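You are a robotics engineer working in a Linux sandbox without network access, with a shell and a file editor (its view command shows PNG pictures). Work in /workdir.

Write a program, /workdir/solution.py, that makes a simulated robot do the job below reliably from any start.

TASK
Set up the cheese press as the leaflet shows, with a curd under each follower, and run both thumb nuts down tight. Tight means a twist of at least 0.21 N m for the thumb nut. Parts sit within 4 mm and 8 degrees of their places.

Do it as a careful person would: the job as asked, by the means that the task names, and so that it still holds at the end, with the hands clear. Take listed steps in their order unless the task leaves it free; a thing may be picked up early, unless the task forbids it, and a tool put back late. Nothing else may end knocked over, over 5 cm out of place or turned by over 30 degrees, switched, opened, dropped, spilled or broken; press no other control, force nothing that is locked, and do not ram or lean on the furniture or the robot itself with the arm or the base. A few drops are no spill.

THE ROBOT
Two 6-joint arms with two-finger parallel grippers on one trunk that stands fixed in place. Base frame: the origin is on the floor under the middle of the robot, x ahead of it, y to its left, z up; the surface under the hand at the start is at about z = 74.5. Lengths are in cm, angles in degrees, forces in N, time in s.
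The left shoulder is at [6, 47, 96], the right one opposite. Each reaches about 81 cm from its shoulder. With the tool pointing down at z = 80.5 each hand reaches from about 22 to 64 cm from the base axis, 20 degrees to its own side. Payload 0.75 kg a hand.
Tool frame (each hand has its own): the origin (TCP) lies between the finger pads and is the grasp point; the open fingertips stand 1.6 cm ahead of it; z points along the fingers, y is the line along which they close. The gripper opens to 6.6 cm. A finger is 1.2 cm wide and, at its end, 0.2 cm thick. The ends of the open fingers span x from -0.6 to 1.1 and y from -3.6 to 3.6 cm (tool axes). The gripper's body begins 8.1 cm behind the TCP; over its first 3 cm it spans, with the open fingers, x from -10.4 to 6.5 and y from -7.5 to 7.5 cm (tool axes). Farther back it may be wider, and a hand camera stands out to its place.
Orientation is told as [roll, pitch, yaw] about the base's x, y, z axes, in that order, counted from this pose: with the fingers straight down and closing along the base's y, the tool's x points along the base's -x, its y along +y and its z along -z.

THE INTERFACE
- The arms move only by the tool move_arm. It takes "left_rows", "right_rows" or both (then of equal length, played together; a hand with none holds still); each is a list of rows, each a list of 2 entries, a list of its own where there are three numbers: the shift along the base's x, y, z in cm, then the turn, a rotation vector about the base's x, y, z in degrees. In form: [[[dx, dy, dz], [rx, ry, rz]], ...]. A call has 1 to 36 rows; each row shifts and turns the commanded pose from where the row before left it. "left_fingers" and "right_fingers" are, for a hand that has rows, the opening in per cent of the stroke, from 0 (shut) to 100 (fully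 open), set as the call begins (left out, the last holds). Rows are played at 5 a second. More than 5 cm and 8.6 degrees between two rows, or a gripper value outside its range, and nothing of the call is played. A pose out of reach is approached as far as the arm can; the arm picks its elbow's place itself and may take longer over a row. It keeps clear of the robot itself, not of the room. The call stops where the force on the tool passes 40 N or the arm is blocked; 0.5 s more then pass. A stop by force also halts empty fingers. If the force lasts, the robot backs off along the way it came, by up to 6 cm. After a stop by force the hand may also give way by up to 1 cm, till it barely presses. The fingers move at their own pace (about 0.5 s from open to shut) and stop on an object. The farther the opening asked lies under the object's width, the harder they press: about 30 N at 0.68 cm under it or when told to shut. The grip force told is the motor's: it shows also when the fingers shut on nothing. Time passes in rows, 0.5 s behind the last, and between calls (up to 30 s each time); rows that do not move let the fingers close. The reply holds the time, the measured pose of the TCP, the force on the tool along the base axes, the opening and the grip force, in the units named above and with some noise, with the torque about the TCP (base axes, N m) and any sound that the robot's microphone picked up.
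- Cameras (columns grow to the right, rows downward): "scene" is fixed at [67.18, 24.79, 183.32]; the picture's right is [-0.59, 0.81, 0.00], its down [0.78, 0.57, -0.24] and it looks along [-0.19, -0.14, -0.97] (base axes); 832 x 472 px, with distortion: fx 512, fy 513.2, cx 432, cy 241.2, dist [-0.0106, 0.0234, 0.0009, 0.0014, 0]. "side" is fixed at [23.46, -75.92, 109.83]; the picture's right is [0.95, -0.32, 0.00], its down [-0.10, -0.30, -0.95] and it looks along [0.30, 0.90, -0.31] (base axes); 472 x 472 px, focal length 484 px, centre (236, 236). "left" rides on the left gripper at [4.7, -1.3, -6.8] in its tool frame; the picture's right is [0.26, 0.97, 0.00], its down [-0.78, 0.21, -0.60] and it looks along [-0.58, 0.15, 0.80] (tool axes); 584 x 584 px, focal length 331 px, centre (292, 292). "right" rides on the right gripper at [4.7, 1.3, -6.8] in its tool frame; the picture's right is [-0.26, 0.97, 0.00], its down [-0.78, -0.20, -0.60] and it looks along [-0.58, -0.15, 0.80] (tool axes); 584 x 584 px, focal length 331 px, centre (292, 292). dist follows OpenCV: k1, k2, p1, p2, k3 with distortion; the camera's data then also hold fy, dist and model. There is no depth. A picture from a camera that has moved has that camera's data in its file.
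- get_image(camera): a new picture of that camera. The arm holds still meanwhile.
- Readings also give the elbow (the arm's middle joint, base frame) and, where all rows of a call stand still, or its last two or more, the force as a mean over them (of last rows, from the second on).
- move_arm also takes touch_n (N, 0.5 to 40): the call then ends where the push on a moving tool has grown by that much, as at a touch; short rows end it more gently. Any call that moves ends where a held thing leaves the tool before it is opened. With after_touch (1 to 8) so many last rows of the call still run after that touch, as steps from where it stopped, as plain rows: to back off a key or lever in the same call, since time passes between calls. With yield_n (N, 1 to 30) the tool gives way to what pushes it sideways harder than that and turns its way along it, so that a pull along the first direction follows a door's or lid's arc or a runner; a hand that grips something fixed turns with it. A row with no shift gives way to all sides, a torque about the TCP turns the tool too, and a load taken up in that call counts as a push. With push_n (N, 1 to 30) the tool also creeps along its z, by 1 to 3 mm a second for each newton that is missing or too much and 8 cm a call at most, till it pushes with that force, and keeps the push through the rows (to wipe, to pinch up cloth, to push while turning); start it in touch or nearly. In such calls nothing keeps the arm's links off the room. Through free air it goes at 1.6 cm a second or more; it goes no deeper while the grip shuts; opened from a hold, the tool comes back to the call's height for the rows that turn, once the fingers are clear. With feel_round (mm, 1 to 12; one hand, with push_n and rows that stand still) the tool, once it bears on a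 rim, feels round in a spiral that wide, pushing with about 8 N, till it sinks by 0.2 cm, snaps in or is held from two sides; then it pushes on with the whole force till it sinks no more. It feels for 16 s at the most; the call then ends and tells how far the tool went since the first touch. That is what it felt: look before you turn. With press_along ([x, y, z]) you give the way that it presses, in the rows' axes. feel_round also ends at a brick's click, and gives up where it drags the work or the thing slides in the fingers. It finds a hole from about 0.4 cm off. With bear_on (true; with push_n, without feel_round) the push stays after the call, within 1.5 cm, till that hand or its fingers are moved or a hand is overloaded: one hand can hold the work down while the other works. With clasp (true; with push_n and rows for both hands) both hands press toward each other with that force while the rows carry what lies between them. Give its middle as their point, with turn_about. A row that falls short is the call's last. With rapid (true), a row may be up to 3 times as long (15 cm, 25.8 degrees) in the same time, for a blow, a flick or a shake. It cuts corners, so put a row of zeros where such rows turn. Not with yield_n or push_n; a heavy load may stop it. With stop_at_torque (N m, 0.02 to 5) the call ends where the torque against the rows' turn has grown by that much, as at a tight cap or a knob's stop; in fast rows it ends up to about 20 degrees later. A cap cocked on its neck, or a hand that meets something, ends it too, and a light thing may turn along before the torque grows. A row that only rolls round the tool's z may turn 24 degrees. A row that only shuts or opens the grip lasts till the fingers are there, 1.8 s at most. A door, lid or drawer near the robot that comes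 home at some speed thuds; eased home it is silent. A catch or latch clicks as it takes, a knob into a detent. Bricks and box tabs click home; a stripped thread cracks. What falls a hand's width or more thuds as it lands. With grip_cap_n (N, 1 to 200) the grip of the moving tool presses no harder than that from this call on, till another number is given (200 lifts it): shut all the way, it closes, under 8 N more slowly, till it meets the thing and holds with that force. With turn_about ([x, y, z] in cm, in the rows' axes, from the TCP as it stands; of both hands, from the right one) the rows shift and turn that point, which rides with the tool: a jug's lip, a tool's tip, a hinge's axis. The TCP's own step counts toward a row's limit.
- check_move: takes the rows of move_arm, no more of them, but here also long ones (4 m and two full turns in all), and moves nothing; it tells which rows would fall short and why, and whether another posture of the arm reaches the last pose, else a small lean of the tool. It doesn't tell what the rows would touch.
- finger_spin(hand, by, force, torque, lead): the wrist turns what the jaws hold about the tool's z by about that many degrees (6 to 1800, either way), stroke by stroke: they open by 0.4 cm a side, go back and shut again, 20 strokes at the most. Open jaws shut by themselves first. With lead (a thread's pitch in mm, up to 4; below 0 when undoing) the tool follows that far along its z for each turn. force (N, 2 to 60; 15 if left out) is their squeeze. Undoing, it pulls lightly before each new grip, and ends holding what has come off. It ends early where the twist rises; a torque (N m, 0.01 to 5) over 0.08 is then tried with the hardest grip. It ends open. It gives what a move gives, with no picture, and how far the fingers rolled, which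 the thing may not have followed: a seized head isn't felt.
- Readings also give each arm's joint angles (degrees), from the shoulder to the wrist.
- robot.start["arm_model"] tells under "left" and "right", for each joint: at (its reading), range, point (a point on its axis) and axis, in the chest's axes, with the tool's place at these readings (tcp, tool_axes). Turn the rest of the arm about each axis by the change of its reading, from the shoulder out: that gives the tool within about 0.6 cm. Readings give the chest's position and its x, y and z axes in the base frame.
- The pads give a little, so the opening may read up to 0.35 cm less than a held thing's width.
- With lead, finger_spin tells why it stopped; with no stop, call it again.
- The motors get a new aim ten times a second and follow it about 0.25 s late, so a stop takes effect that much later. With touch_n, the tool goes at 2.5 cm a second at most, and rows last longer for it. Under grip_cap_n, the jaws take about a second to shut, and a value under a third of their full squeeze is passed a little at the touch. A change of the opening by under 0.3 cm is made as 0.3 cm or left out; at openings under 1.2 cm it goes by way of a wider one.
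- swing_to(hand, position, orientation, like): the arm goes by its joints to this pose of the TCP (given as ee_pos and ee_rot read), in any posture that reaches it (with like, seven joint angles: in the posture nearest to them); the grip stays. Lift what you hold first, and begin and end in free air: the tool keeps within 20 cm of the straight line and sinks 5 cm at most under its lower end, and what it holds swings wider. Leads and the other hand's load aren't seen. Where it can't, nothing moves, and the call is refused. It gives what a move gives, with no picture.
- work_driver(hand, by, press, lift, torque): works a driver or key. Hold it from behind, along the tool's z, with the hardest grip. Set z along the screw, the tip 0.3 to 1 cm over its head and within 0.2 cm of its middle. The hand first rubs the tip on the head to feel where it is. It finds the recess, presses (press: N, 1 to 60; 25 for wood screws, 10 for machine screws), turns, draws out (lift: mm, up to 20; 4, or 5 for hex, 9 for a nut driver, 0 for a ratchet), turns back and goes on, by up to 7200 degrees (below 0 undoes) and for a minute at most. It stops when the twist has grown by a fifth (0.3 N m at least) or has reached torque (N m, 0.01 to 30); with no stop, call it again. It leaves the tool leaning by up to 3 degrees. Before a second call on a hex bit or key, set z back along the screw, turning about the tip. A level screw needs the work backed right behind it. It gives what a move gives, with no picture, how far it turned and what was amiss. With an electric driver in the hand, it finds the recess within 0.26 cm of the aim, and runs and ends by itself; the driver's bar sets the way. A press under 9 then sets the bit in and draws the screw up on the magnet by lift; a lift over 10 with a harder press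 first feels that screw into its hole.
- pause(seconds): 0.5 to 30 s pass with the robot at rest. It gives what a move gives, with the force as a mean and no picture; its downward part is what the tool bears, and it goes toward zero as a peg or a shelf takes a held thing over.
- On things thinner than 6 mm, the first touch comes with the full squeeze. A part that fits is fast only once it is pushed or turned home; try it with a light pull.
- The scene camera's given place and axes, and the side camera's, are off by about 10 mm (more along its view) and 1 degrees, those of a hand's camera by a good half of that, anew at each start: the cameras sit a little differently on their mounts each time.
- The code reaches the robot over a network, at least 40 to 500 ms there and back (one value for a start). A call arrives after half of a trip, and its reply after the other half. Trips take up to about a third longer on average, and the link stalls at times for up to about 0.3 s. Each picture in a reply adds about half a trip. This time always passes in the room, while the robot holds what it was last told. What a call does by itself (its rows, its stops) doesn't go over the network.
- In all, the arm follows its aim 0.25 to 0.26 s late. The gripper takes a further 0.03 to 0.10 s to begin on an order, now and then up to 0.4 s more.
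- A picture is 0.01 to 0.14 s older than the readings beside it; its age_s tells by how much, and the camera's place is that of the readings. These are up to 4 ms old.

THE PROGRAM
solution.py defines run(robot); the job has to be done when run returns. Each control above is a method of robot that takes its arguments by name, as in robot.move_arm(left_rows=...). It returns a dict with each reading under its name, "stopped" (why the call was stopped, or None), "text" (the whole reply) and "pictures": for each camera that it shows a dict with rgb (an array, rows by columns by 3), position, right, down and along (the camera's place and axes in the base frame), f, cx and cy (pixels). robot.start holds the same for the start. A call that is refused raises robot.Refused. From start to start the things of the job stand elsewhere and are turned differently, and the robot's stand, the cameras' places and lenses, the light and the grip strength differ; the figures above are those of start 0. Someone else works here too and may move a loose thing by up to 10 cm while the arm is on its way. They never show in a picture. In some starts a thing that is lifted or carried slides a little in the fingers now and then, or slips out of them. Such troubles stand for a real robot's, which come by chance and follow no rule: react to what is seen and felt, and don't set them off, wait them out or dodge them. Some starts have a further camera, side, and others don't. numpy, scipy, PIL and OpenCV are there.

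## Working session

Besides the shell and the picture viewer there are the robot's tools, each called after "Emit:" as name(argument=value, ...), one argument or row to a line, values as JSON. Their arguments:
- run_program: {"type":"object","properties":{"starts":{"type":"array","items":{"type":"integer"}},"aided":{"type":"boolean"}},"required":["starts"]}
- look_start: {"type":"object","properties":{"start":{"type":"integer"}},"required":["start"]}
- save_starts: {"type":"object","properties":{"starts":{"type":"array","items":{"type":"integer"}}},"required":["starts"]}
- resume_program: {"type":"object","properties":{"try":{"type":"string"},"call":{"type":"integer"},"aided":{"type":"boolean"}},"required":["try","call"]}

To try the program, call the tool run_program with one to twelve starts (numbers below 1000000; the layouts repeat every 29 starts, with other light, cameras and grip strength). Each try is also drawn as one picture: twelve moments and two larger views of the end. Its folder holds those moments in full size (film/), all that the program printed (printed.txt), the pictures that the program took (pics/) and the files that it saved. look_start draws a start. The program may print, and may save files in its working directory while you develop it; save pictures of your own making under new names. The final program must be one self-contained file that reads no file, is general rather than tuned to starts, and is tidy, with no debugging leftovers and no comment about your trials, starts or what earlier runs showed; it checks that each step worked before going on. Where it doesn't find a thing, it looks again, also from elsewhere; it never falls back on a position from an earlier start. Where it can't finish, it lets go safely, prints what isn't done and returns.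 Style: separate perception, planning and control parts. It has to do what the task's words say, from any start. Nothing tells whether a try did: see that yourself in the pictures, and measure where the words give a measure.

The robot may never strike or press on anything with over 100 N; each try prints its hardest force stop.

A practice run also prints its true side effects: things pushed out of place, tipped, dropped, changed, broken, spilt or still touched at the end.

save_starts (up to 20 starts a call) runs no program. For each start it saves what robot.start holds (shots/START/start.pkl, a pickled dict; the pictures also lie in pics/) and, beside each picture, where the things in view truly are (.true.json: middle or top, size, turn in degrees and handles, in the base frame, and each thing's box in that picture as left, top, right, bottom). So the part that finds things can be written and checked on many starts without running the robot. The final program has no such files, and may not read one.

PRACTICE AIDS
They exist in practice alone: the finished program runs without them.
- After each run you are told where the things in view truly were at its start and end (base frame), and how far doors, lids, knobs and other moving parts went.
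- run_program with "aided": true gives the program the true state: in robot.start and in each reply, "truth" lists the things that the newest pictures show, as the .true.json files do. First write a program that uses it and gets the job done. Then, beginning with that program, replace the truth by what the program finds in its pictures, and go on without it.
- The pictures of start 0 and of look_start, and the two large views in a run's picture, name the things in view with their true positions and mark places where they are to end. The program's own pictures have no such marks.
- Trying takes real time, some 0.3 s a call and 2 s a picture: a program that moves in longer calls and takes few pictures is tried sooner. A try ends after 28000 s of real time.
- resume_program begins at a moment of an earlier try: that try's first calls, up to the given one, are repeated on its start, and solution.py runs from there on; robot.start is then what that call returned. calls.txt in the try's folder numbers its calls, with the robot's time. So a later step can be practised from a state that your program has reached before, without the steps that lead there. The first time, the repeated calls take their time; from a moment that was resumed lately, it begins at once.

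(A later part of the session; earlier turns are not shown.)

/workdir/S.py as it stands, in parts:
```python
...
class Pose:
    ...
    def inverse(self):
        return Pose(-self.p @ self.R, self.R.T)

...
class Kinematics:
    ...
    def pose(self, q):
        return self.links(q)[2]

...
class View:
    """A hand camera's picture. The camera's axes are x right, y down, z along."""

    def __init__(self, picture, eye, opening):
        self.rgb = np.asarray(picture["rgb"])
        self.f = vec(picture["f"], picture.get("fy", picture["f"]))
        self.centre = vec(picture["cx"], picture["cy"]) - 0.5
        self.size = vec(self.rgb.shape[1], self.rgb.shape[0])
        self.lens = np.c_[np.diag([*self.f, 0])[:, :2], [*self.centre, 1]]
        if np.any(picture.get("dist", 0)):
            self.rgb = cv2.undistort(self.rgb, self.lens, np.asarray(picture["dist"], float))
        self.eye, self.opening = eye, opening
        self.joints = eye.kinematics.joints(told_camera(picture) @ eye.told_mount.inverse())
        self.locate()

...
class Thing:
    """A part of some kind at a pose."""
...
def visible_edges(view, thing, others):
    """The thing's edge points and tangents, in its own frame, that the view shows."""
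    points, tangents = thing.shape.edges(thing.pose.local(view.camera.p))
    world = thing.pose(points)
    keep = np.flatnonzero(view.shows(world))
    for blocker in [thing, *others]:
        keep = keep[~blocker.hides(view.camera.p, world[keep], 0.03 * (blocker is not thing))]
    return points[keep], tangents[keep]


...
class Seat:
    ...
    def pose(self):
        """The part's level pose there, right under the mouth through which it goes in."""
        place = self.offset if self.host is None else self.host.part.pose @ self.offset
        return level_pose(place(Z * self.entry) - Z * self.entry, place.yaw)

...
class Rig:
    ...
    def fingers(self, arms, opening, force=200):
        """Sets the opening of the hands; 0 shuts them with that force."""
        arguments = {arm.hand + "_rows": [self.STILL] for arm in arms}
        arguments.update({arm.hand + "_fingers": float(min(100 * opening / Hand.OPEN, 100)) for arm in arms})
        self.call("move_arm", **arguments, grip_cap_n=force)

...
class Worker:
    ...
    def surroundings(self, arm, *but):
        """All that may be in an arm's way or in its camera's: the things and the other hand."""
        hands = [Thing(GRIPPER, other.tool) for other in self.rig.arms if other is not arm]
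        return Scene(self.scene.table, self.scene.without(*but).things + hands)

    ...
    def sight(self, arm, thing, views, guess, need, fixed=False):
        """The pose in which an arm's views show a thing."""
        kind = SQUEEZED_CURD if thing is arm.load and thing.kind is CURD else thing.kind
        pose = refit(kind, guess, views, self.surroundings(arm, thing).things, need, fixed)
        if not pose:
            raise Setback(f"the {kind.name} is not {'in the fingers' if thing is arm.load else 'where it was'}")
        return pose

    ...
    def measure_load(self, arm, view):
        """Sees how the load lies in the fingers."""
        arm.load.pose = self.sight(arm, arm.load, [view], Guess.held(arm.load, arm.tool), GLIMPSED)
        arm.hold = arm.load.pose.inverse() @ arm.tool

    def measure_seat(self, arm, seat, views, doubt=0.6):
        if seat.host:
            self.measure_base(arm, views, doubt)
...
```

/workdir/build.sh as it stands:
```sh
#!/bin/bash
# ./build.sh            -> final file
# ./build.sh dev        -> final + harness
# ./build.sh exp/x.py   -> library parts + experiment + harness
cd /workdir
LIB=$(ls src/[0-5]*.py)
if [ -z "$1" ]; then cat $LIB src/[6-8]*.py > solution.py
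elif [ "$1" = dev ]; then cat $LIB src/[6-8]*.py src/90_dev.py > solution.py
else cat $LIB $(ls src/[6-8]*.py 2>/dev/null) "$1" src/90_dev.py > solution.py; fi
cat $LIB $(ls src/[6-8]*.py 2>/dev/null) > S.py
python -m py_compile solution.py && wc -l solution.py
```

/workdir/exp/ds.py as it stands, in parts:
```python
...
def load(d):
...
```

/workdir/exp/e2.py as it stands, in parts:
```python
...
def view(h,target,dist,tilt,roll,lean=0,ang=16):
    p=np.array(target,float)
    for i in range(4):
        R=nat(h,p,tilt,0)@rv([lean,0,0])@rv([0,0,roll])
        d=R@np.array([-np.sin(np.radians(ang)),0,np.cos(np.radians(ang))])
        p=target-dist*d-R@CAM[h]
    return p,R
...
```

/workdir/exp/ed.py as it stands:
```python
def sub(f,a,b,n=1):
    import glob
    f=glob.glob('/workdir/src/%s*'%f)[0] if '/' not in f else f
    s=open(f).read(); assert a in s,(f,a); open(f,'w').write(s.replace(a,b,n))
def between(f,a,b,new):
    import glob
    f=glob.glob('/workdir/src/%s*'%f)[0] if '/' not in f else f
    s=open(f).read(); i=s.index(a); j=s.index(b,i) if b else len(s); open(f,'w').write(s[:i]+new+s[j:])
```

```bash
cd /workdir; PYTHONPATH=exp python - <<'E'
from ed import *
sub('20','''    """A hand camera's picture. The camera's axes are x right, y down, z along."""
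''','''    """A hand camera's picture. The camera's axes are x right, y down, z along. held is what it shows in the fingers."""
''')
sub('20','self.eye, self.opening = eye, opening','self.eye, self.opening, self.held = eye, opening, []')
sub('25','for blocker in [thing, *others]:','for blocker in [thing, *others, *view.held]:')
sub('60','self.surroundings(arm, thing).things, need, fixed)','self.surroundings(arm, thing, arm.load).things, need, fixed)')
sub('60','''        arm.hold = arm.load.pose.inverse() @ arm.tool

    def measure_seat''','''        arm.hold = arm.load.pose.inverse() @ arm.tool
        view.held = [Thing(arm.load.kind, arm.load.pose)]

    def measure_seat''')
E
grep -n "view.held\|\.held" src/*.py exp/rp.py | head; ./build.sh dev
```

```text
src/20_calibration.py:24:        self.eye, self.opening, self.held = eye, opening, []
src/25_fit.py:40:    for blocker in [thing, *others, *view.held]:
src/60_skills.py:48:        arm.load.pose = self.sight(arm, arm.load, [view], Guess.held(arm.load, arm.tool), GLIMPSED)
src/60_skills.py:50:        view.held = [Thing(arm.load.kind, arm.load.pose)]
2346 solution.py
```

```bash
cd /workdir; echo "View.held=[]" >> exp/rp.py; tail -5 exp/rp.py
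```

```text
            pts=[v.project(p(visible_edges(v,Thing(kind,p),others)[0])) for p in (p1,p0)]
            im=crop(v,p1(kind.shape.middle),kind.shape.radius*1.5,496,np.vstack(pts),[(255,0,0)]*len(pts[0])+[(0,255,0)]*len(pts[1]))
        cv2.putText(im,'%s %s'%(a,kind.name),(5,20),0,.6,(255,255,0),2); ims.append(im)
    sheet(ims,3)
View.held=[]
```

Emit:
run_program(
  starts=[2,5,8,9,15,0,16,17,22,23,26,27],
  aided=true,
)

```text
start 2: the program ran to its end; ended at 1197 s after 570 calls; force stops 0; side effects: none; picture: runs/033_start2/film.png
truly, at the start (base frame, cm): cheese press base middle [52.4, 2.4, 83.3], turned -172.0 degrees; whey pan middle [60.0, 40.4, 76.3], turned -95.0 degrees; cheese mold middle [49.4, 49.5, 78.1], turned -158.0 degrees; cheese curd middle [62.5, -12.5, 77.5], turned 129.0 degrees; follower middle [43.5, -12.0, 77.7], turned 63.0 degrees; cheese mold middle [50.0, 32.5, 78.5], turned -90.0 degrees; cheese curd middle [55.5, -24.5, 77.5], turned -90.0 degrees; follower middle [47.0, -24.0, 77.7], turned 154.0 degrees; press bar middle [66.0, -32.8, 76.8], turned 99.0 degrees; press spring middle [54.9, 24.8, 77.0], turned 129.0 degrees; press spring middle [35.0, 23.0, 76.0], turned 135.0 degrees; thumb nut middle [51.0, -38.3, 75.8], turned -179.0 degrees; thumb nut middle [44.5, -38.6, 75.5], turned 23.0 degrees; second cheese press parts board middle [53.5, -24.0, 75.4], turned -90.0 degrees; first cheese press parts board middle [53.5, 34.0, 75.6], turned -90.0 degrees
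truly, at the end (base frame, cm): cheese press base middle [36.2, 1.6, 83.3], turned -122.0 degrees; whey pan middle [36.2, 1.7, 77.8], turned -122.0 degrees; cheese mold middle [38.1, 4.8, 80.4], turned 140.0 degrees; cheese curd middle [38.3, 4.7, 79.8], turned 131.0 degrees; follower middle [38.2, 4.7, 84.0], turned 18.0 degrees; cheese mold middle [34.2, -1.5, 80.4], turned 168.0 degrees; cheese curd middle [34.1, -1.6, 79.8], turned 76.0 degrees; follower middle [34.3, -1.6, 84.0], turned 165.0 degrees; press bar middle [36.2, 1.7, 87.1], turned -121.0 degrees; press spring middle [41.3, 9.9, 89.4], turned -5.0 degrees; press spring middle [31.2, -6.6, 89.4], turned -173.0 degrees; thumb nut middle [41.3, 9.9, 91.7], turned 122.0 degrees; thumb nut middle [31.1, -6.6, 91.7], turned 29.0 degrees; first cheese press parts board middle [53.5, 34.0, 75.6], turned -90.0 degrees; second cheese press parts board middle [53.5, -24.0, 75.4], turned -90.0 degrees
The press is set up; the nuts bore 0.32 and 0.36 N m.

start 5: the program ran to its end; ended at 1832 s after 765 calls; force stops 0; side effects: none; picture: runs/033_start5/film.png
truly, at the start (base frame, cm): cheese press base middle [49.2, 6.4, 83.3], turned 87.0 degrees; whey pan middle [65.3, 37.9, 76.3], turned 172.0 degrees; cheese mold middle [55.0, 49.7, 78.2], turned 80.0 degrees; cheese curd middle [48.8, -13.8, 77.5], turned -49.0 degrees; follower middle [37.7, -17.2, 77.5], turned -25.0 degrees; cheese mold middle [50.8, 34.0, 78.5], turned -28.0 degrees; cheese curd middle [53.9, -26.0, 77.5], turned 165.0 degrees; follower middle [45.0, -24.6, 77.7], turned -88.0 degrees; press bar middle [64.6, -25.5, 77.1], turned 88.0 degrees; press spring middle [65.3, 23.6, 77.0], turned 138.0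 degrees; press spring middle [44.9, 22.1, 77.0], turned -9.0 degrees; thumb nut middle [55.6, -36.4, 76.3], turned -31.0 degrees; thumb nut middle [38.0, -30.2, 75.7], turned -94.0 degrees; second cheese press parts board middle [53.0, -23.9, 75.4], turned -88.0 degrees
truly, at the end (base frame, cm): cheese press base middle [28.8, 1.0, 83.3], turned 84.0 degrees; whey pan middle [28.7, 0.9, 77.8], turned 84.0 degrees; cheese mold middle [29.0, 4.6, 80.4], turned 33.0 degrees; cheese curd middle [29.2, 4.5, 79.8], turned 119.0 degrees; follower middle [29.0, 4.5, 84.0], turned -65.0 degrees; cheese mold middle [28.3, -2.8, 80.4], turned -45.0 degrees; cheese curd middle [28.3, -2.9, 79.8], turned 26.0 degrees; follower middle [28.4, -2.8, 84.0], turned -93.0 degrees; press bar middle [28.7, 1.1, 87.1], turned 84.0 degrees; press spring middle [29.8, 10.5, 89.4], turned 75.0 degrees; press spring middle [27.8, -8.7, 89.4], turned -134.0 degrees; thumb nut middle [27.8, -8.7, 91.7], turned 9.0 degrees; thumb nut middle [29.8, 10.6, 91.7], turned 128.0 degrees; first cheese press parts board middle [52.6, 34.6, 75.6], turned -93.0 degrees; second cheese press parts board middle [53.0, -23.9, 75.4], turned -88.0 degrees
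Setback: a move was stopped in row 8 (right hand): the held thing left the tool; the commanded pose is now the measured one
Setback: the fingers do not get round the bar
Setback: the spring is not where it was
The press is set up; the nuts bore 0.33 and 0.36 N m.

start 8: the program ran to its end; ended at 1322 s after 594 calls; force stops 0; side effects: none; picture: runs/033_start8/film.png
truly, at the start (base frame, cm): cheese press base middle [51.5, 10.8, 83.3], turned 176.0 degrees; whey pan middle [65.4, 40.1, 76.3], turned -11.0 degrees; cheese mold middle [49.5, 42.3, 78.5], turned -91.0 degrees; cheese curd middle [54.4, -14.3, 77.5], turned -175.0 degrees; follower middle [37.2, -15.5, 77.3], turned -137.0 degrees; cheese mold middle [62.7, 25.0, 78.5], turned -104.0 degrees; cheese curd middle [54.9, -23.3, 77.5], turned 125.0 degrees; follower middle [45.3, -23.9, 77.7], turned -92.0 degrees; press bar middle [63.6, -24.1, 77.1], turned -92.0 degrees; press spring middle [47.5, 21.0, 77.0], turned -172.0 degrees; press spring middle [41.3, 27.4, 77.0], turned 78.0 degrees; thumb nut middle [52.2, -38.0, 75.8], turned 142.0 degrees; thumb nut middle [37.8, -32.5, 75.7], turned 118.0 degrees; second cheese press parts board middle [53.3, -23.7, 75.4], turned -92.0 degrees; first cheese press parts board middle [52.9, 33.7, 75.6], turned -91.0 degrees; cheese press leaflet middle [79.9, 3.7, 87.8], turned -91.0 degrees
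truly, at the end (base frame, cm): cheese press base middle [29.2, 1.3, 83.3], turned -95.0 degrees; whey pan middle [29.1, 1.4, 77.8], turned -95.0 degrees; cheese mold middle [29.3, 5.0, 80.4], turned -133.0 degrees; cheese curd middle [28.9, -2.3, 79.8], turned 132.0 degrees; follower middle [29.2, 5.0, 84.0], turned 100.0 degrees; cheese mold middle [28.8, -2.4, 80.4], turned -92.0 degrees; cheese curd middle [29.4, 5.0, 79.8], turned -99.0 degrees; follower middle [28.7, -2.4, 84.0], turned -93.0 degrees; press bar middle [29.1, 1.4, 87.1], turned -95.0 degrees; press spring middle [29.9, 10.9, 89.4], turned 153.0 degrees; press spring middle [28.3, -8.3, 89.4], turned 91.0 degrees; thumb nut middle [30.0, 11.0, 91.7], turned -33.0 degrees; thumb nut middle [28.4, -8.3, 91.7], turned -169.0 degrees; first cheese press parts board middle [52.9, 33.7, 75.6], turned -91.0 degrees; second cheese press parts board middle [53.3, -23.7, 75.4], turned -92.0 degrees
The press is set up; the nuts bore 0.32 and 0.33 N m.

start 9: the program ran to its end; ended at 1595 s after 708 calls; force stops 0; side effects: none; picture: runs/033_start9/film.png
truly, at the start (base frame, cm): cheese press base middle [53.7, 9.0, 83.3], turned 2.0 degrees; whey pan middle [70.3, 41.4, 76.3], turned 10.0 degrees; cheese mold middle [53.7, 41.3, 78.5], turned 56.0 degrees; cheese curd middle [64.1, -12.4, 77.5], turned 156.0 degrees; follower middle [47.3, -25.6, 77.7], turned 139.0 degrees; cheese mold middle [55.3, 32.1, 78.5], turned -89.0 degrees; cheese curd middle [59.6, -25.4, 77.5], turned -91.0 degrees; follower middle [41.5, -13.1, 77.3], turned 102.0 degrees; press bar middle [69.2, -34.2, 76.8], turned 85.0 degrees; press spring middle [62.9, 32.5, 77.0], turned -62.0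 degrees; press spring middle [48.4, 20.2, 77.0], turned 100.0 degrees; thumb nut middle [59.4, -33.9, 76.3], turned -91.0 degrees; thumb nut middle [44.7, -37.9, 76.3], turned -48.0 degrees; second cheese press parts board middle [57.6, -24.9, 75.4], turned -91.0 degrees; first cheese press parts board middle [58.8, 33.7, 75.6], turned -89.0 degrees
truly, at the end (base frame, cm): cheese press base middle [29.8, 1.6, 83.3], turned 91.0 degrees; whey pan middle [29.8, 1.6, 77.8], turned 92.0 degrees; cheese mold middle [29.7, 5.2, 80.4], turned -134.0 degrees; cheese curd middle [29.6, 5.0, 79.8], turned -114.0 degrees; follower middle [29.9, -2.4, 84.0], turned 24.0 degrees; cheese mold middle [29.9, -2.2, 80.4], turned -88.0 degrees; cheese curd middle [29.8, -2.4, 79.8], turned -97.0 degrees; follower middle [29.7, 5.1, 84.0], turned -104.0 degrees; press bar middle [29.9, 1.6, 87.1], turned -88.0 degrees; press spring middle [29.6, 11.2, 89.4], turned -52.0 degrees; press spring middle [30.1, -8.1, 89.4], turned 171.0 degrees; thumb nut middle [29.6, 11.3, 91.7], turned -72.0 degrees; thumb nut middle [30.0, -8.1, 91.7], turned 18.0 degrees; first cheese press parts board middle [58.8, 33.7, 75.6], turned -89.0 degrees; second cheese press parts board middle [57.6, -24.9, 75.4], turned -91.0 degrees
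Setback: a move was stopped in row 32 (left hand): the held thing left the tool; the commanded pose is now the measured one
Setback: the base is not where it was
The press is set up; the nuts bore 0.34 and 0.34 N m.

start 15: the program ran to its end; ended at 1161 s after 588 calls; force stops 0; side effects: none; picture: runs/033_start15/film.png
truly, at the start (base frame, cm): cheese press base middle [44.2, -2.6, 83.3], turned -12.0 degrees; whey pan middle [59.6, 24.2, 76.3], turned -3.0 degrees; cheese mold middle [48.7, 38.7, 78.3], turned 21.0 degrees; cheese curd middle [55.5, -25.5, 77.5], turned -90.0 degrees; follower middle [41.3, -25.9, 77.7], turned 170.0 degrees; cheese mold middle [59.7, 37.1, 78.5], turned 80.0 degrees; cheese curd middle [54.0, -39.4, 77.5], turned 18.0 degrees; follower middle [45.9, -35.7, 77.7], turned -2.0 degrees; press bar middle [63.8, -34.0, 77.1], turned -90.0 degrees; press spring middle [51.5, 14.0, 77.0], turned -90.0 degrees; press spring middle [36.0, 9.9, 76.0], turned 115.0 degrees; thumb nut middle [58.8, -48.6, 75.7], turned -48.0 degrees; thumb nut middle [37.6, -45.6, 75.3], turned -25.0 degrees; second cheese press parts board middle [53.5, -34.0, 75.4], turned -90.0 degrees; first cheese press parts board middle [53.5, 24.0, 75.6], turned -90.0 degrees
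truly, at the end (base frame, cm): cheese press base middle [29.5, -4.7, 83.3], turned -97.0 degrees; whey pan middle [29.4, -4.8, 77.8], turned -97.0 degrees; cheese mold middle [28.9, -8.5, 80.4], turned -125.0 degrees; cheese curd middle [28.7, -8.5, 79.8], turned -145.0 degrees; follower middle [29.7, -1.1, 84.0], turned -171.0 degrees; cheese mold middle [29.8, -1.2, 80.4], turned -104.0 degrees; cheese curd middle [29.8, -1.3, 79.8], turned 180.0 degrees; follower middle [28.9, -8.5, 84.0], turned -48.0 degrees; press bar middle [29.4, -4.6, 87.1], turned 83.0 degrees; press spring middle [28.3, -14.3, 89.4], turned -44.0 degrees; press spring middle [30.6, 4.9, 89.4], turned -90.0 degrees; thumb nut middle [30.6, 4.9, 91.7], turned 96.0 degrees; thumb nut middle [28.3, -14.3, 91.7], turned 52.0 degrees; second cheese press parts board middle [53.5, -34.0, 75.4], turned -90.0 degrees; first cheese press parts board middle [53.5, 24.0, 75.6], turned -90.0 degrees
The press is set up; the nuts bore 0.33 and 0.40 N m.

start 0: the program ran to its end; ended at 1210 s after 569 calls; force stops 0; side effects: none; picture: runs/033_start0/film.png
truly, at the start (base frame, cm): cheese press base middle [44.9, 11.2, 83.3], turned 101.0 degrees; whey pan middle [66.7, 45.7, 76.3], turned 103.0 degrees; cheese mold middle [47.8, 52.1, 78.5], turned -107.0 degrees; cheese curd middle [54.2, -10.2, 77.5], turned -85.0 degrees; follower middle [36.8, -17.6, 77.3], turned 173.0 degrees; cheese mold middle [60.1, 28.6, 78.5], turned -52.0 degrees; cheese curd middle [55.0, -19.2, 77.5], turned -85.0 degrees; follower middle [41.3, -8.2, 77.7], turned -61.0 degrees; press bar middle [63.2, -17.9, 77.1], turned -85.0 degrees; press spring middle [48.5, 31.5, 77.0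], turned 86.0 degrees; press spring middle [42.7, 27.6, 77.0], turned -178.0 degrees; thumb nut middle [57.5, -26.4, 76.3], turned 131.0 degrees; thumb nut middle [41.6, -28.9, 76.3], turned 155.0 degrees; second cheese press parts board middle [53.0, -18.8, 75.4], turned -85.0 degrees
truly, at the end (base frame, cm): cheese press base middle [29.0, 0.0, 83.3], turned 92.0 degrees; whey pan middle [28.9, 0.0, 77.8], turned -88.0 degrees; cheese mold middle [29.0, -3.8, 80.4], turned -123.0 degrees; cheese curd middle [28.7, 3.8, 79.8], turned -78.0 degrees; follower middle [28.8, 3.5, 84.0], turned 141.0 degrees; cheese mold middle [28.8, 3.6, 80.4], turned 144.0 degrees; cheese curd middle [29.0, -3.8, 79.8], turned -84.0 degrees; follower middle [29.0, -3.8, 84.0], turned 108.0 degrees; press bar middle [29.0, 0.1, 87.1], turned -88.0 degrees; press spring middle [28.6, 9.7, 89.4], turned 80.0 degrees; press spring middle [29.3, -9.7, 89.4], turned -140.0 degrees; thumb nut middle [28.6, 9.7, 91.7], turned -27.0 degrees; thumb nut middle [29.3, -9.7, 91.7], turned -71.0 degrees; first cheese press parts board middle [53.5, 39.0, 75.6], turned -90.0 degrees; second cheese press parts board middle [53.0, -18.8, 75.4], turned -85.0 degrees
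The press is set up; the nuts bore 0.35 and 0.36 N m.

start 16: the program ran to its end; ended at 1779 s after 828 calls; force stops 0; side effects: none; picture: runs/033_start16/film.png
truly, at the start (base frame, cm): cheese press base middle [49.5, 11.5, 83.3], turned 81.0 degrees; whey pan middle [61.8, 40.0, 76.3], turned -90.0 degrees; cheese mold middle [55.0, 53.0, 78.5], turned 81.0 degrees; cheese curd middle [55.3, -12.0, 77.5], turned -91.0 degrees; follower middle [46.8, -11.3, 77.7], turned 33.0 degrees; cheese mold middle [49.0, 41.8, 78.5], turned -133.0 degrees; cheese curd middle [55.1, -21.0, 77.5], turned -91.0 degrees; follower middle [36.6, -8.6, 77.2], turned -29.0 degrees; press bar middle [63.7, -26.5, 77.1], turned -100.0 degrees; press spring middle [60.5, 28.1, 77.0], turned 83.0 degrees; press spring middle [37.0, 28.7, 76.0], turned -81.0 degrees; thumb nut middle [55.6, -33.1, 76.3], turned 152.0 degrees; thumb nut middle [48.1, -24.4, 76.3], turned -96.0 degrees; second cheese press parts board middle [53.1, -20.4, 75.4], turned -91.0 degrees; first cheese press parts board middle [54.3, 40.0, 75.6], turned -90.0 degrees
truly, at the end (base frame, cm): cheese press base middle [27.6, 6.0, 83.3], turned 91.0 degrees; whey pan middle [27.6, 5.9, 77.8], turned 91.0 degrees; cheese mold middle [27.8, 2.2, 80.4], turned -22.0 degrees; cheese curd middle [27.4, 9.5, 79.8], turned -101.0 degrees; follower middle [27.7, 2.1, 84.0], turned 36.0 degrees; cheese mold middle [27.5, 9.6, 80.4], turned 52.0 degrees; cheese curd middle [27.7, 2.2, 79.8], turned -98.0 degrees; follower middle [27.4, 9.5, 84.0], turned -131.0 degrees; press bar middle [27.6, 6.1, 87.1], turned -89.0 degrees; press spring middle [27.5, 15.6, 89.4], turned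 -58.0 degrees; press spring middle [27.9, -3.7, 89.4], turned -143.0 degrees; thumb nut middle [27.8, -3.7, 91.7], turned -164.0 degrees; thumb nut middle [27.5, 15.7, 91.7], turned -74.0 degrees; first cheese press parts board middle [54.3, 40.0, 75.6], turned -90.0 degrees; second cheese press parts board middle [53.1, -20.4, 75.4], turned -91.0 degrees
Setback: the fingers do not get round the bar
Setback: a move was stopped in row 5 (left hand): the held thing left the tool; the commanded pose is now the measured one
Setback: the spring is not where it was
The press is set up; the nuts bore 0.33 and 0.35 N m.

start 17: the program ran to its end; ended at 1335 s after 495 calls; force stops 2, the hardest at 40 N; side effects: none; picture: runs/033_start17/film.png
truly, at the start (base frame, cm): cheese press base middle [54.5, 1.0, 83.3], turned 176.0 degrees; whey pan middle [68.8, 36.2, 76.2], turned 27.0 degrees; cheese mold middle [47.6, 46.8, 78.5], turned -31.0 degrees; cheese curd middle [50.6, -18.8, 77.5], turned 30.0 degrees; follower middle [37.1, -12.9, 77.3], turned -136.0 degrees; cheese mold middle [47.9, 29.7, 78.5], turned 175.0 degrees; cheese curd middle [57.3, -38.6, 77.2], turned 168.0 degrees; follower middle [36.4, -23.6, 76.7], turned -105.0 degrees; press bar middle [63.8, -24.0, 77.1], turned -90.0 degrees; press spring middle [52.3, 39.1, 77.0], turned 147.0 degrees; press spring middle [35.9, 23.8, 76.0], turned -100.0 degrees; thumb nut middle [47.2, -25.9, 76.3], turned 74.0 degrees; thumb nut middle [45.7, -36.9, 76.3], turned 143.0 degrees; second cheese press parts board middle [53.5, -24.0, 75.4], turned -90.0 degrees
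truly, at the end (base frame, cm): cheese press base middle [33.8, 1.3, 83.3], turned -134.0 degrees; whey pan middle [33.7, 1.3, 77.8], turned 46.0 degrees; cheese mold middle [31.1, -1.3, 80.4], turned -179.0 degrees; cheese curd middle [19.5, -11.4, 77.4], turned -89.0 degrees; follower middle [37.1, -12.9, 77.3], turned -136.0 degrees; cheese mold middle [20.8, -11.4, 77.5], turned 89.0 degrees; cheese curd middle [36.1, 3.7, 79.4], turned -41.0 degrees; follower middle [36.4, -23.6, 76.7], turned -105.0 degrees; press bar middle [63.8, -24.0, 77.1], turned -90.0 degrees; press spring middle [52.3, 39.1, 77.0], turned 147.0 degrees; press spring middle [35.9, 23.8, 76.0], turned -100.0 degrees; thumb nut middle [47.2, -25.9, 76.3], turned 74.0 degrees; thumb nut middle [45.7, -36.9, 76.3], turned 143.0 degrees; first cheese press parts board middle [53.5, 34.0, 75.6], turned -90.0 degrees; second cheese press parts board middle [53.5, -24.0, 75.4], turned -90.0 degrees
Setback: a move was stopped in row 4 (right hand): the force on the tool passed its limit at 40 N (the readings are from after the stop); the commanded pose is now the measured one
Setback: a move was stopped in row 3 (right hand): the force on the tool passed its limit at 40 N (the readings are from after the stop); the commanded pose is now the measured one
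Setback: the mold is not where it was
Setback: no arm can bring a curd to its place
Setback: the curd is not where it was
Not done: a curd is not in its place; a follower is not in its place; a follower is not in its place; a bar is not in its place; a spring is not in its place; a spring is not in its place; a thumb nut is not in its place; a thumb nut is not in its place; the thumb nuts are not both known to be tight

start 22: the program ran to its end; ended at 1299 s after 608 calls; force stops 0; side effects: none; picture: runs/033_start22/film.png
truly, at the start (base frame, cm): cheese press base middle [56.5, 0.0, 83.3], turned -90.0 degrees; whey pan middle [70.7, 30.6, 76.3], turned 148.0 degrees; cheese mold middle [55.6, 37.2, 78.5], turned -93.0 degrees; cheese curd middle [61.3, -18.0, 77.5], turned -131.0 degrees; follower middle [45.5, -16.8, 77.7], turned -93.0 degrees; cheese mold middle [53.2, 27.6, 78.5], turned 23.0 degrees; cheese curd middle [60.5, -29.5, 77.5], turned -90.0 degrees; follower middle [39.8, -27.4, 76.7], turned -17.0 degrees; press bar middle [68.8, -29.0, 77.1], turned -90.0 degrees; press spring middle [52.5, 15.9, 77.0], turned -94.0 degrees; press spring middle [48.9, 12.4, 75.4], turned 168.0 degrees; thumb nut middle [56.8, -38.9, 76.3], turned -71.0 degrees; thumb nut middle [53.3, -31.2, 76.3], turned -45.0 degrees; second cheese press parts board middle [58.5, -29.0, 75.4], turned -90.0 degrees
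truly, at the end (base frame, cm): cheese press base middle [29.9, -0.4, 83.3], turned -93.0 degrees; whey pan middle [29.8, -0.4, 77.8], turned 87.0 degrees; cheese mold middle [30.0, 3.2, 80.4], turned 92.0 degrees; cheese curd middle [29.9, 3.1, 79.8], turned -125.0 degrees; follower middle [30.0, 3.2, 84.0], turned 65.0 degrees; cheese mold middle [29.6, -4.1, 80.4], turned 48.0 degrees; cheese curd middle [29.6, -4.1, 79.8], turned -118.0 degrees; follower middle [29.6, -4.2, 84.0], turned -6.0 degrees; press bar middle [29.9, -0.5, 87.1], turned 88.0 degrees; press spring middle [29.5, -10.2, 89.4], turned -176.0 degrees; press spring middle [30.3, 9.2, 89.4], turned -121.0 degrees; thumb nut middle [30.3, 9.2, 91.7], turned 11.0 degrees; thumb nut middle [29.4, -10.1, 91.7], turned -30.0 degrees; first cheese press parts board middle [58.7, 28.5, 75.6], turned -93.0 degrees; second cheese press parts board middle [58.5, -29.0, 75.4], turned -90.0 degrees
The press is set up; the nuts bore 0.32 and 0.32 N m.

start 23: the program ran to its end; ended at 1706 s after 816 calls; force stops 0; side effects: none; picture: runs/033_start23/film.png
truly, at the start (base frame, cm): cheese press base middle [49.5, 8.6, 83.3], turned -87.0 degrees; whey pan middle [64.8, 45.5, 76.3], turned -95.0 degrees; cheese mold middle [48.8, 51.8, 78.5], turned -176.0 degrees; cheese curd middle [53.2, -9.9, 77.5], turned 141.0 degrees; follower middle [35.1, -15.7, 76.7], turned -50.0 degrees; cheese mold middle [51.7, 35.4, 78.5], turned -10.0 degrees; cheese curd middle [55.5, -19.5, 77.5], turned -90.0 degrees; follower middle [45.5, -19.5, 77.7], turned -90.0 degrees; press bar middle [68.3, -24.1, 76.4], turned -67.0 degrees; press spring middle [62.2, 23.0, 75.4], turned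 4.0 degrees; press spring middle [45.0, 33.1, 77.0], turned -177.0 degrees; thumb nut middle [52.5, -33.4, 75.8], turned -110.0 degrees; thumb nut middle [47.1, -34.2, 75.3], turned 166.0 degrees; second cheese press parts board middle [53.5, -19.0, 75.4], turned -90.0 degrees; first cheese press parts board middle [53.5, 39.0, 75.6], turned -90.0 degrees
truly, at the end (base frame, cm): cheese press base middle [29.4, 2.7, 83.3], turned -85.0 degrees; whey pan middle [29.4, 2.8, 77.8], turned 95.0 degrees; cheese mold middle [29.1, 6.4, 80.4], turned -4.0 degrees; cheese curd middle [29.1, 6.6, 79.8], turned 158.0 degrees; follower middle [29.7, -0.8, 84.0], turned -63.0 degrees; cheese mold middle [29.7, -0.9, 80.4], turned -4.0 degrees; cheese curd middle [29.7, -1.1, 79.8], turned 57.0 degrees; follower middle [29.0, 6.4, 84.0], turned 22.0 degrees; press bar middle [29.4, 2.8, 87.1], turned 95.0 degrees; press spring middle [28.6, 12.4, 89.4], turned 167.0 degrees; press spring middle [30.3, -6.9, 89.4], turned -137.0 degrees; thumb nut middle [28.6, 12.4, 91.7], turned 21.0 degrees; thumb nut middle [30.3, -6.9, 91.7], turned -159.0 degrees; first cheese press parts board middle [53.5, 39.0, 75.6], turned -90.0 degrees; second cheese press parts board middle [53.5, -19.0, 75.4], turned -90.0 degrees
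Setback: the mold does not go into its place
Setback: the mold does not go into its place
The press is set up; the nuts bore 0.32 and 0.34 N m.

start 26: the program ran to its end; ended at 1403 s after 638 calls; force stops 0; side effects: none; picture: runs/033_start26/film.png
truly, at the start (base frame, cm): cheese press base middle [48.0, 7.5, 83.3], turned -50.0 degrees; whey pan middle [66.1, 42.3, 76.3], turned -40.0 degrees; cheese mold middle [47.5, 44.8, 78.5], turned -85.0 degrees; cheese curd middle [51.6, -14.5, 77.5], turned 175.0 degrees; follower middle [36.2, -16.6, 76.7], turned -7.0 degrees; cheese mold middle [50.3, 35.4, 78.5], turned -90.0 degrees; cheese curd middle [55.5, -24.5, 77.5], turned -90.0 degrees; follower middle [44.1, -17.9, 77.7], turned -173.0 degrees; press bar middle [68.3, -32.4, 76.0], turned -90.0 degrees; press spring middle [49.4, 24.6, 77.0], turned -27.0 degrees; press spring middle [45.4, 23.8, 77.0], turned 40.0 degrees; thumb nut middle [53.3, -30.9, 76.3], turned 84.0 degrees; thumb nut middle [48.4, -36.6, 76.3], turned -162.0 degrees; second cheese press parts board middle [53.5, -24.0, 75.4], turned -90.0 degrees; first cheese press parts board middle [53.8, 36.9, 75.6], turned -90.0 degrees
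truly, at the end (base frame, cm): cheese press base middle [32.0, 1.9, 83.3], turned -81.0 degrees; whey pan middle [32.0, 1.9, 77.8], turned -82.0 degrees; cheese mold middle [32.5, -1.8, 80.4], turned -86.0 degrees; cheese curd middle [31.6, 5.6, 79.8], turned 126.0 degrees; follower middle [32.4, -1.9, 84.0], turned -20.0 degrees; cheese mold middle [31.5, 5.5, 80.4], turned 36.0 degrees; cheese curd middle [32.3, -1.8, 79.8], turned -87.0 degrees; follower middle [31.5, 5.5, 84.0], turned -73.0 degrees; press bar middle [32.0, 1.9, 87.1], turned 99.0 degrees; press spring middle [30.5, 11.4, 89.4], turned -57.0 degrees; press spring middle [33.5, -7.7, 89.4], turned -89.0 degrees; thumb nut middle [30.6, 11.5, 91.7], turned 71.0 degrees; thumb nut middle [33.5, -7.7, 91.7], turned -110.0 degrees; first cheese press parts board middle [53.8, 36.9, 75.6], turned -90.0 degrees; second cheese press parts board middle [53.5, -24.0, 75.4], turned -90.0 degrees
Setback: the thumb nut is not where it was
The press is set up; the nuts bore 0.32 and 0.33 N m.

start 27: the program ran to its end; ended at 179 s after 77 calls; force stops 0; side effects: none; picture: runs/033_start27/film.png
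truly, at the start (base frame, cm): cheese press base middle [52.3, 9.3, 83.3], turned 0.0 degrees; whey pan middle [61.0, 39.3, 76.3], turned -88.0 degrees; cheese mold middle [50.5, 52.3, 78.5], turned -98.0 degrees; cheese curd middle [55.5, -10.5, 77.5], turned -90.0 degrees; follower middle [34.9, -13.1, 76.7], turned -148.0 degrees; cheese mold middle [48.1, 39.1, 78.5], turned 101.0 degrees; cheese curd middle [53.6, -22.4, 77.5], turned 26.0 degrees; follower middle [46.2, -13.4, 77.7], turned -174.0 degrees; press bar middle [63.8, -19.0, 77.1], turned -90.0 degrees; press spring middle [52.2, 22.6, 75.4], turned -175.0 degrees; press spring middle [43.2, 23.0, 75.4], turned 3.0 degrees; thumb nut middle [56.9, -29.7, 76.3], turned 88.0 degrees; thumb nut middle [47.7, -30.1, 76.3], turned 50.0 degrees; second cheese press parts board middle [53.5, -19.0, 75.4], turned -90.0 degrees; first cheese press parts board middle [53.5, 39.1, 75.6], turned -88.0 degrees; cheese press leaflet middle [80.1, 9.3, 87.8], turned -89.0 degrees
truly, at the end (base frame, cm): cheese press base middle [39.5, 5.6, 83.3], turned 31.0 degrees; whey pan middle [61.0, 39.3, 76.3], turned -88.0 degrees; cheese mold middle [50.5, 52.3, 78.5], turned -98.0 degrees; cheese curd middle [55.5, -10.5, 77.5], turned -90.0 degrees; follower middle [34.9, -13.1, 76.7], turned -148.0 degrees; cheese mold middle [48.1, 39.1, 78.5], turned 101.0 degrees; cheese curd middle [53.6, -22.4, 77.5], turned 26.0 degrees; follower middle [46.2, -13.4, 77.7], turned -174.0 degrees; press bar middle [63.8, -19.0, 77.1], turned -90.0 degrees; press spring middle [52.2, 22.6, 75.4], turned -175.0 degrees; press spring middle [43.2, 23.0, 75.4], turned 3.0 degrees; thumb nut middle [56.9, -29.7, 76.3],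 turned 88.0 degrees; thumb nut middle [47.7, -30.1, 76.3], turned 50.0 degrees; second cheese press parts board middle [53.5, -19.0, 75.4], turned -90.0 degrees; first cheese press parts board middle [53.5, 39.1, 75.6], turned -88.0 degrees
Setback: a move was out of reach
Setback: there is no free way for the arm
Setback: there is no free way for the arm
Setback: there is no free way for the arm
Setback: there is no free way for the arm
Setback: there is no free way for the arm
Setback: there is no free way for the arm
Setback: there is no free way for the arm
Not done: a whey pan is not in its place; a mold is not in its place; a mold is not in its place; a curd is not in its place; a curd is not in its place; a follower is not in its place; a follower is not in its place; a bar is not in its place; a spring is not in its place; a spring is not in its place; a thumb nut is not in its place; a thumb nut is not in its place; the thumb nuts are not both known to be tight
```

```bash
cd /workdir; rm -rf src_033; cp -r src src_033; echo "== 27"; grep -v "stopped: None" runs/033_start27/dev.txt | sed -E 's/ +/ /g' | cut -c1-200 | sed -n 18,70p
```

```text
== 27
 base [52.18 9.2 83.3 ] yaw -0 tilt 0 sup 0.65
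 board [ 53.35 -19.08 74.95] yaw 90 tilt 0 sup 0.69
 board [53.53 39. 75. ] yaw 92 tilt 0 sup 0.59
 leaflet [72.32 9.04 78.32] yaw -89 tilt 60 sup 0.67
 whey pan [61.04 39.26 76.24] yaw -88 tilt 0 sup 0.67
 mold [48.17 39.05 78.5 ] yaw 17 tilt 0 sup 0.71
 mold [50.54 52.21 78.49] yaw 22 tilt 0 sup 0.68
 curd [ 53.46 -22.5 77.49] yaw -149 tilt 0 sup 0.58
 curd [ 55.39 -10.58 77.54] yaw 179 tilt 0 sup 0.58
 follower [ 46.08 -13.44 77.79] yaw -51 tilt 0 sup 0.60
 follower [ 34.77 -13.13 76.79] yaw -3 tilt 0 sup 0.59
 bar [ 63.68 -19.11 77.08] yaw -90 tilt 0 sup 0.60
 spring [43.16 23.01 75.48] yaw -88 tilt 90 sup 0.61
 spring [52.16 22.52 75.5 ] yaw 95 tilt 90 sup 0.61
 thumb nut [ 56.74 -29.8 76.27] yaw -25 tilt 0 sup 0.76
 thumb nut [ 47.52 -30.19 76.29] yaw 27 tilt 0 sup 0.72
 bar's rests [ 53.35 -19.08 75.3 ] yaw -90 tilt 0 sup 0.00
 springs' pins [53.54 39. 75.7 ] yaw -88 tilt 0 sup 0.00
 table [ 20. -51.25] [81.75 67.75]
 errors [-0.37 0.51 0.26 0.44 -1. -0.9 -0.32 -0.04 -0.06 0.35 0.19 -0.03 0. 0.03 0.04]
 errors [-0.33 0.38 0.46 0.5 -0.79 -2.51 0.37 0.03 -0.77 0.13 0.46 -0.09 0.01 -0. -0.02]
checkpoint 41 time 79.3 cpu 55
[41 79s] REACH left base lean 30 roll 0 p [ 9.62 0.05 11.56] cost 0.0 tool tilt 30
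 fit#0 base n1 sup 0.75 k0/2 moved [ 0.01 0.02 -0.01] turned [ 0. 0. -0.] tilt 0.1 at [52.19 9.22 83.28]
 fit#1 base n1 sup 0.75 k0/2 moved [ 0.01 -0. -0.01] turned [ 0. 0. -0.] tilt 0.1 at [52.2 9.22 83.28]
 fit#2 base n2 sup 0.72 k0/2 moved [-0.01 0. 0.02] turned [ 0. 0. -0.] tilt 0.1 at [52.19 9.22 83.3 ]
 fit#3 base n1 sup 0.69 k0/1 moved [-0.01 0. 0.02] turned [ 0. 0. -0.] tilt 0.1 at [52.17 9.22 83.31]
 settle left: 0 calls, miss 0.09 -> 0.09 off [0.08 0.02 0.19] rot [ 0. -0.3 -0.2]
 play [49 124s] left rows 5 free False at [61.75 9.14 85.97] off [-0.06 -0.04 -0.02] F [-6.7, 4.6, -1.2]
[49 124s] REACH right base lean 60 roll 0 p [-10.35 -0.38 10.89] cost 0.0 tool tilt 60
 fit#4 base n1 sup 0.69 k1/2 moved [ 0.15 -0.02 0.03] turned [0.1 0.1 0. ] tilt 0.3 at [52.34 9.2 83.32]
 fit#5 base n1 sup 0.70 k0/2 moved [-0. -0. 0.] turned [0. 0. 0.] tilt 0.3 at [52.34 9.19 83.33]
 fit#6 base n2 sup 0.69 k0/2 moved [ 0.02 -0.01 -0. ] turned [ 0. 0. -0.] tilt 0.3 at [52.35 9.18 83.32]
 fit#7 base n1 sup 0.71 k0/1 moved [ 0.01 -0.01 -0.01] turned [ 0. -0. -0.] tilt 0.3 at [52.36 9.18 83.32]
 settle right: 0 calls, miss 0.03 -> 0.03 off [-0.01 -0.03 0.02] rot [-0. 0. -0.1]
 play [57 142s] right rows 5 free False at [42.04 8.8 85.49] off [ 0.04 -0.08 0.09] F [1.1, 1.3, 0.0]
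 width [(1.71, 33.0), (1.79, 32.8)]
 play [59 146s] left rows 9 free True at [61.67 9.12 87.64] off [-0.15 0.03 -0.99] F [6.8, -5.0, -6.0]
 play [59 146s] right rows 9 free True at [41.92 8.69 86.94] off [-0.09 -0.11 -1.03] F [0.1, -0.5, -6.6]
 !call 61 move_arm t 153.0 stopped: {'right hand out of reach, approached as far as the arm can': 'row 18 (row 18: joint 4 at its end (1 is at the shoulder); short by 0.4 cm and 2.0 degrees)'}
[63 155s] SETBACK a move was out of reach
 !call 64 move_arm t 155.8 stopped: {'right hand out of reach, approached as far as the arm can': 'row 1 (row 1: joint 4 at its end (1 is at the shoulder); short by 1.0 cm and 1.0 degrees)'}
[66 158s] SETBACK a move was out of reach
checkpoint 66 time 157.7 cpu 61
 play [68 162s] left rows 5 free False at [47.11 11.31 91.04] off [-0.05 0. 0.43] F [-3.9, 4.8, -2.5]
 play [69 165s] left rows 5 free False at [45.62 11.23 94.04] off [ 0.02 -0.06 0.4 ] F [0.4, -2.6, -1.0]
 play [70 167s] left rows 5 free False at [44.2 10.99 97.29] off [ 0.1 -0.23 0.66] F [2.9, -4.2, -1.0]
[72 172s] SETBACK there is no free way for the arm
checkpoint 72 time 172.3 cpu 61
[73 174s] SETBACK there is no free way for the arm
checkpoint 73 time 173.7 cpu 61
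[74 175s] SETBACK there is no free way for the arm
checkpoint 74 time 175.1 cpu 62
```

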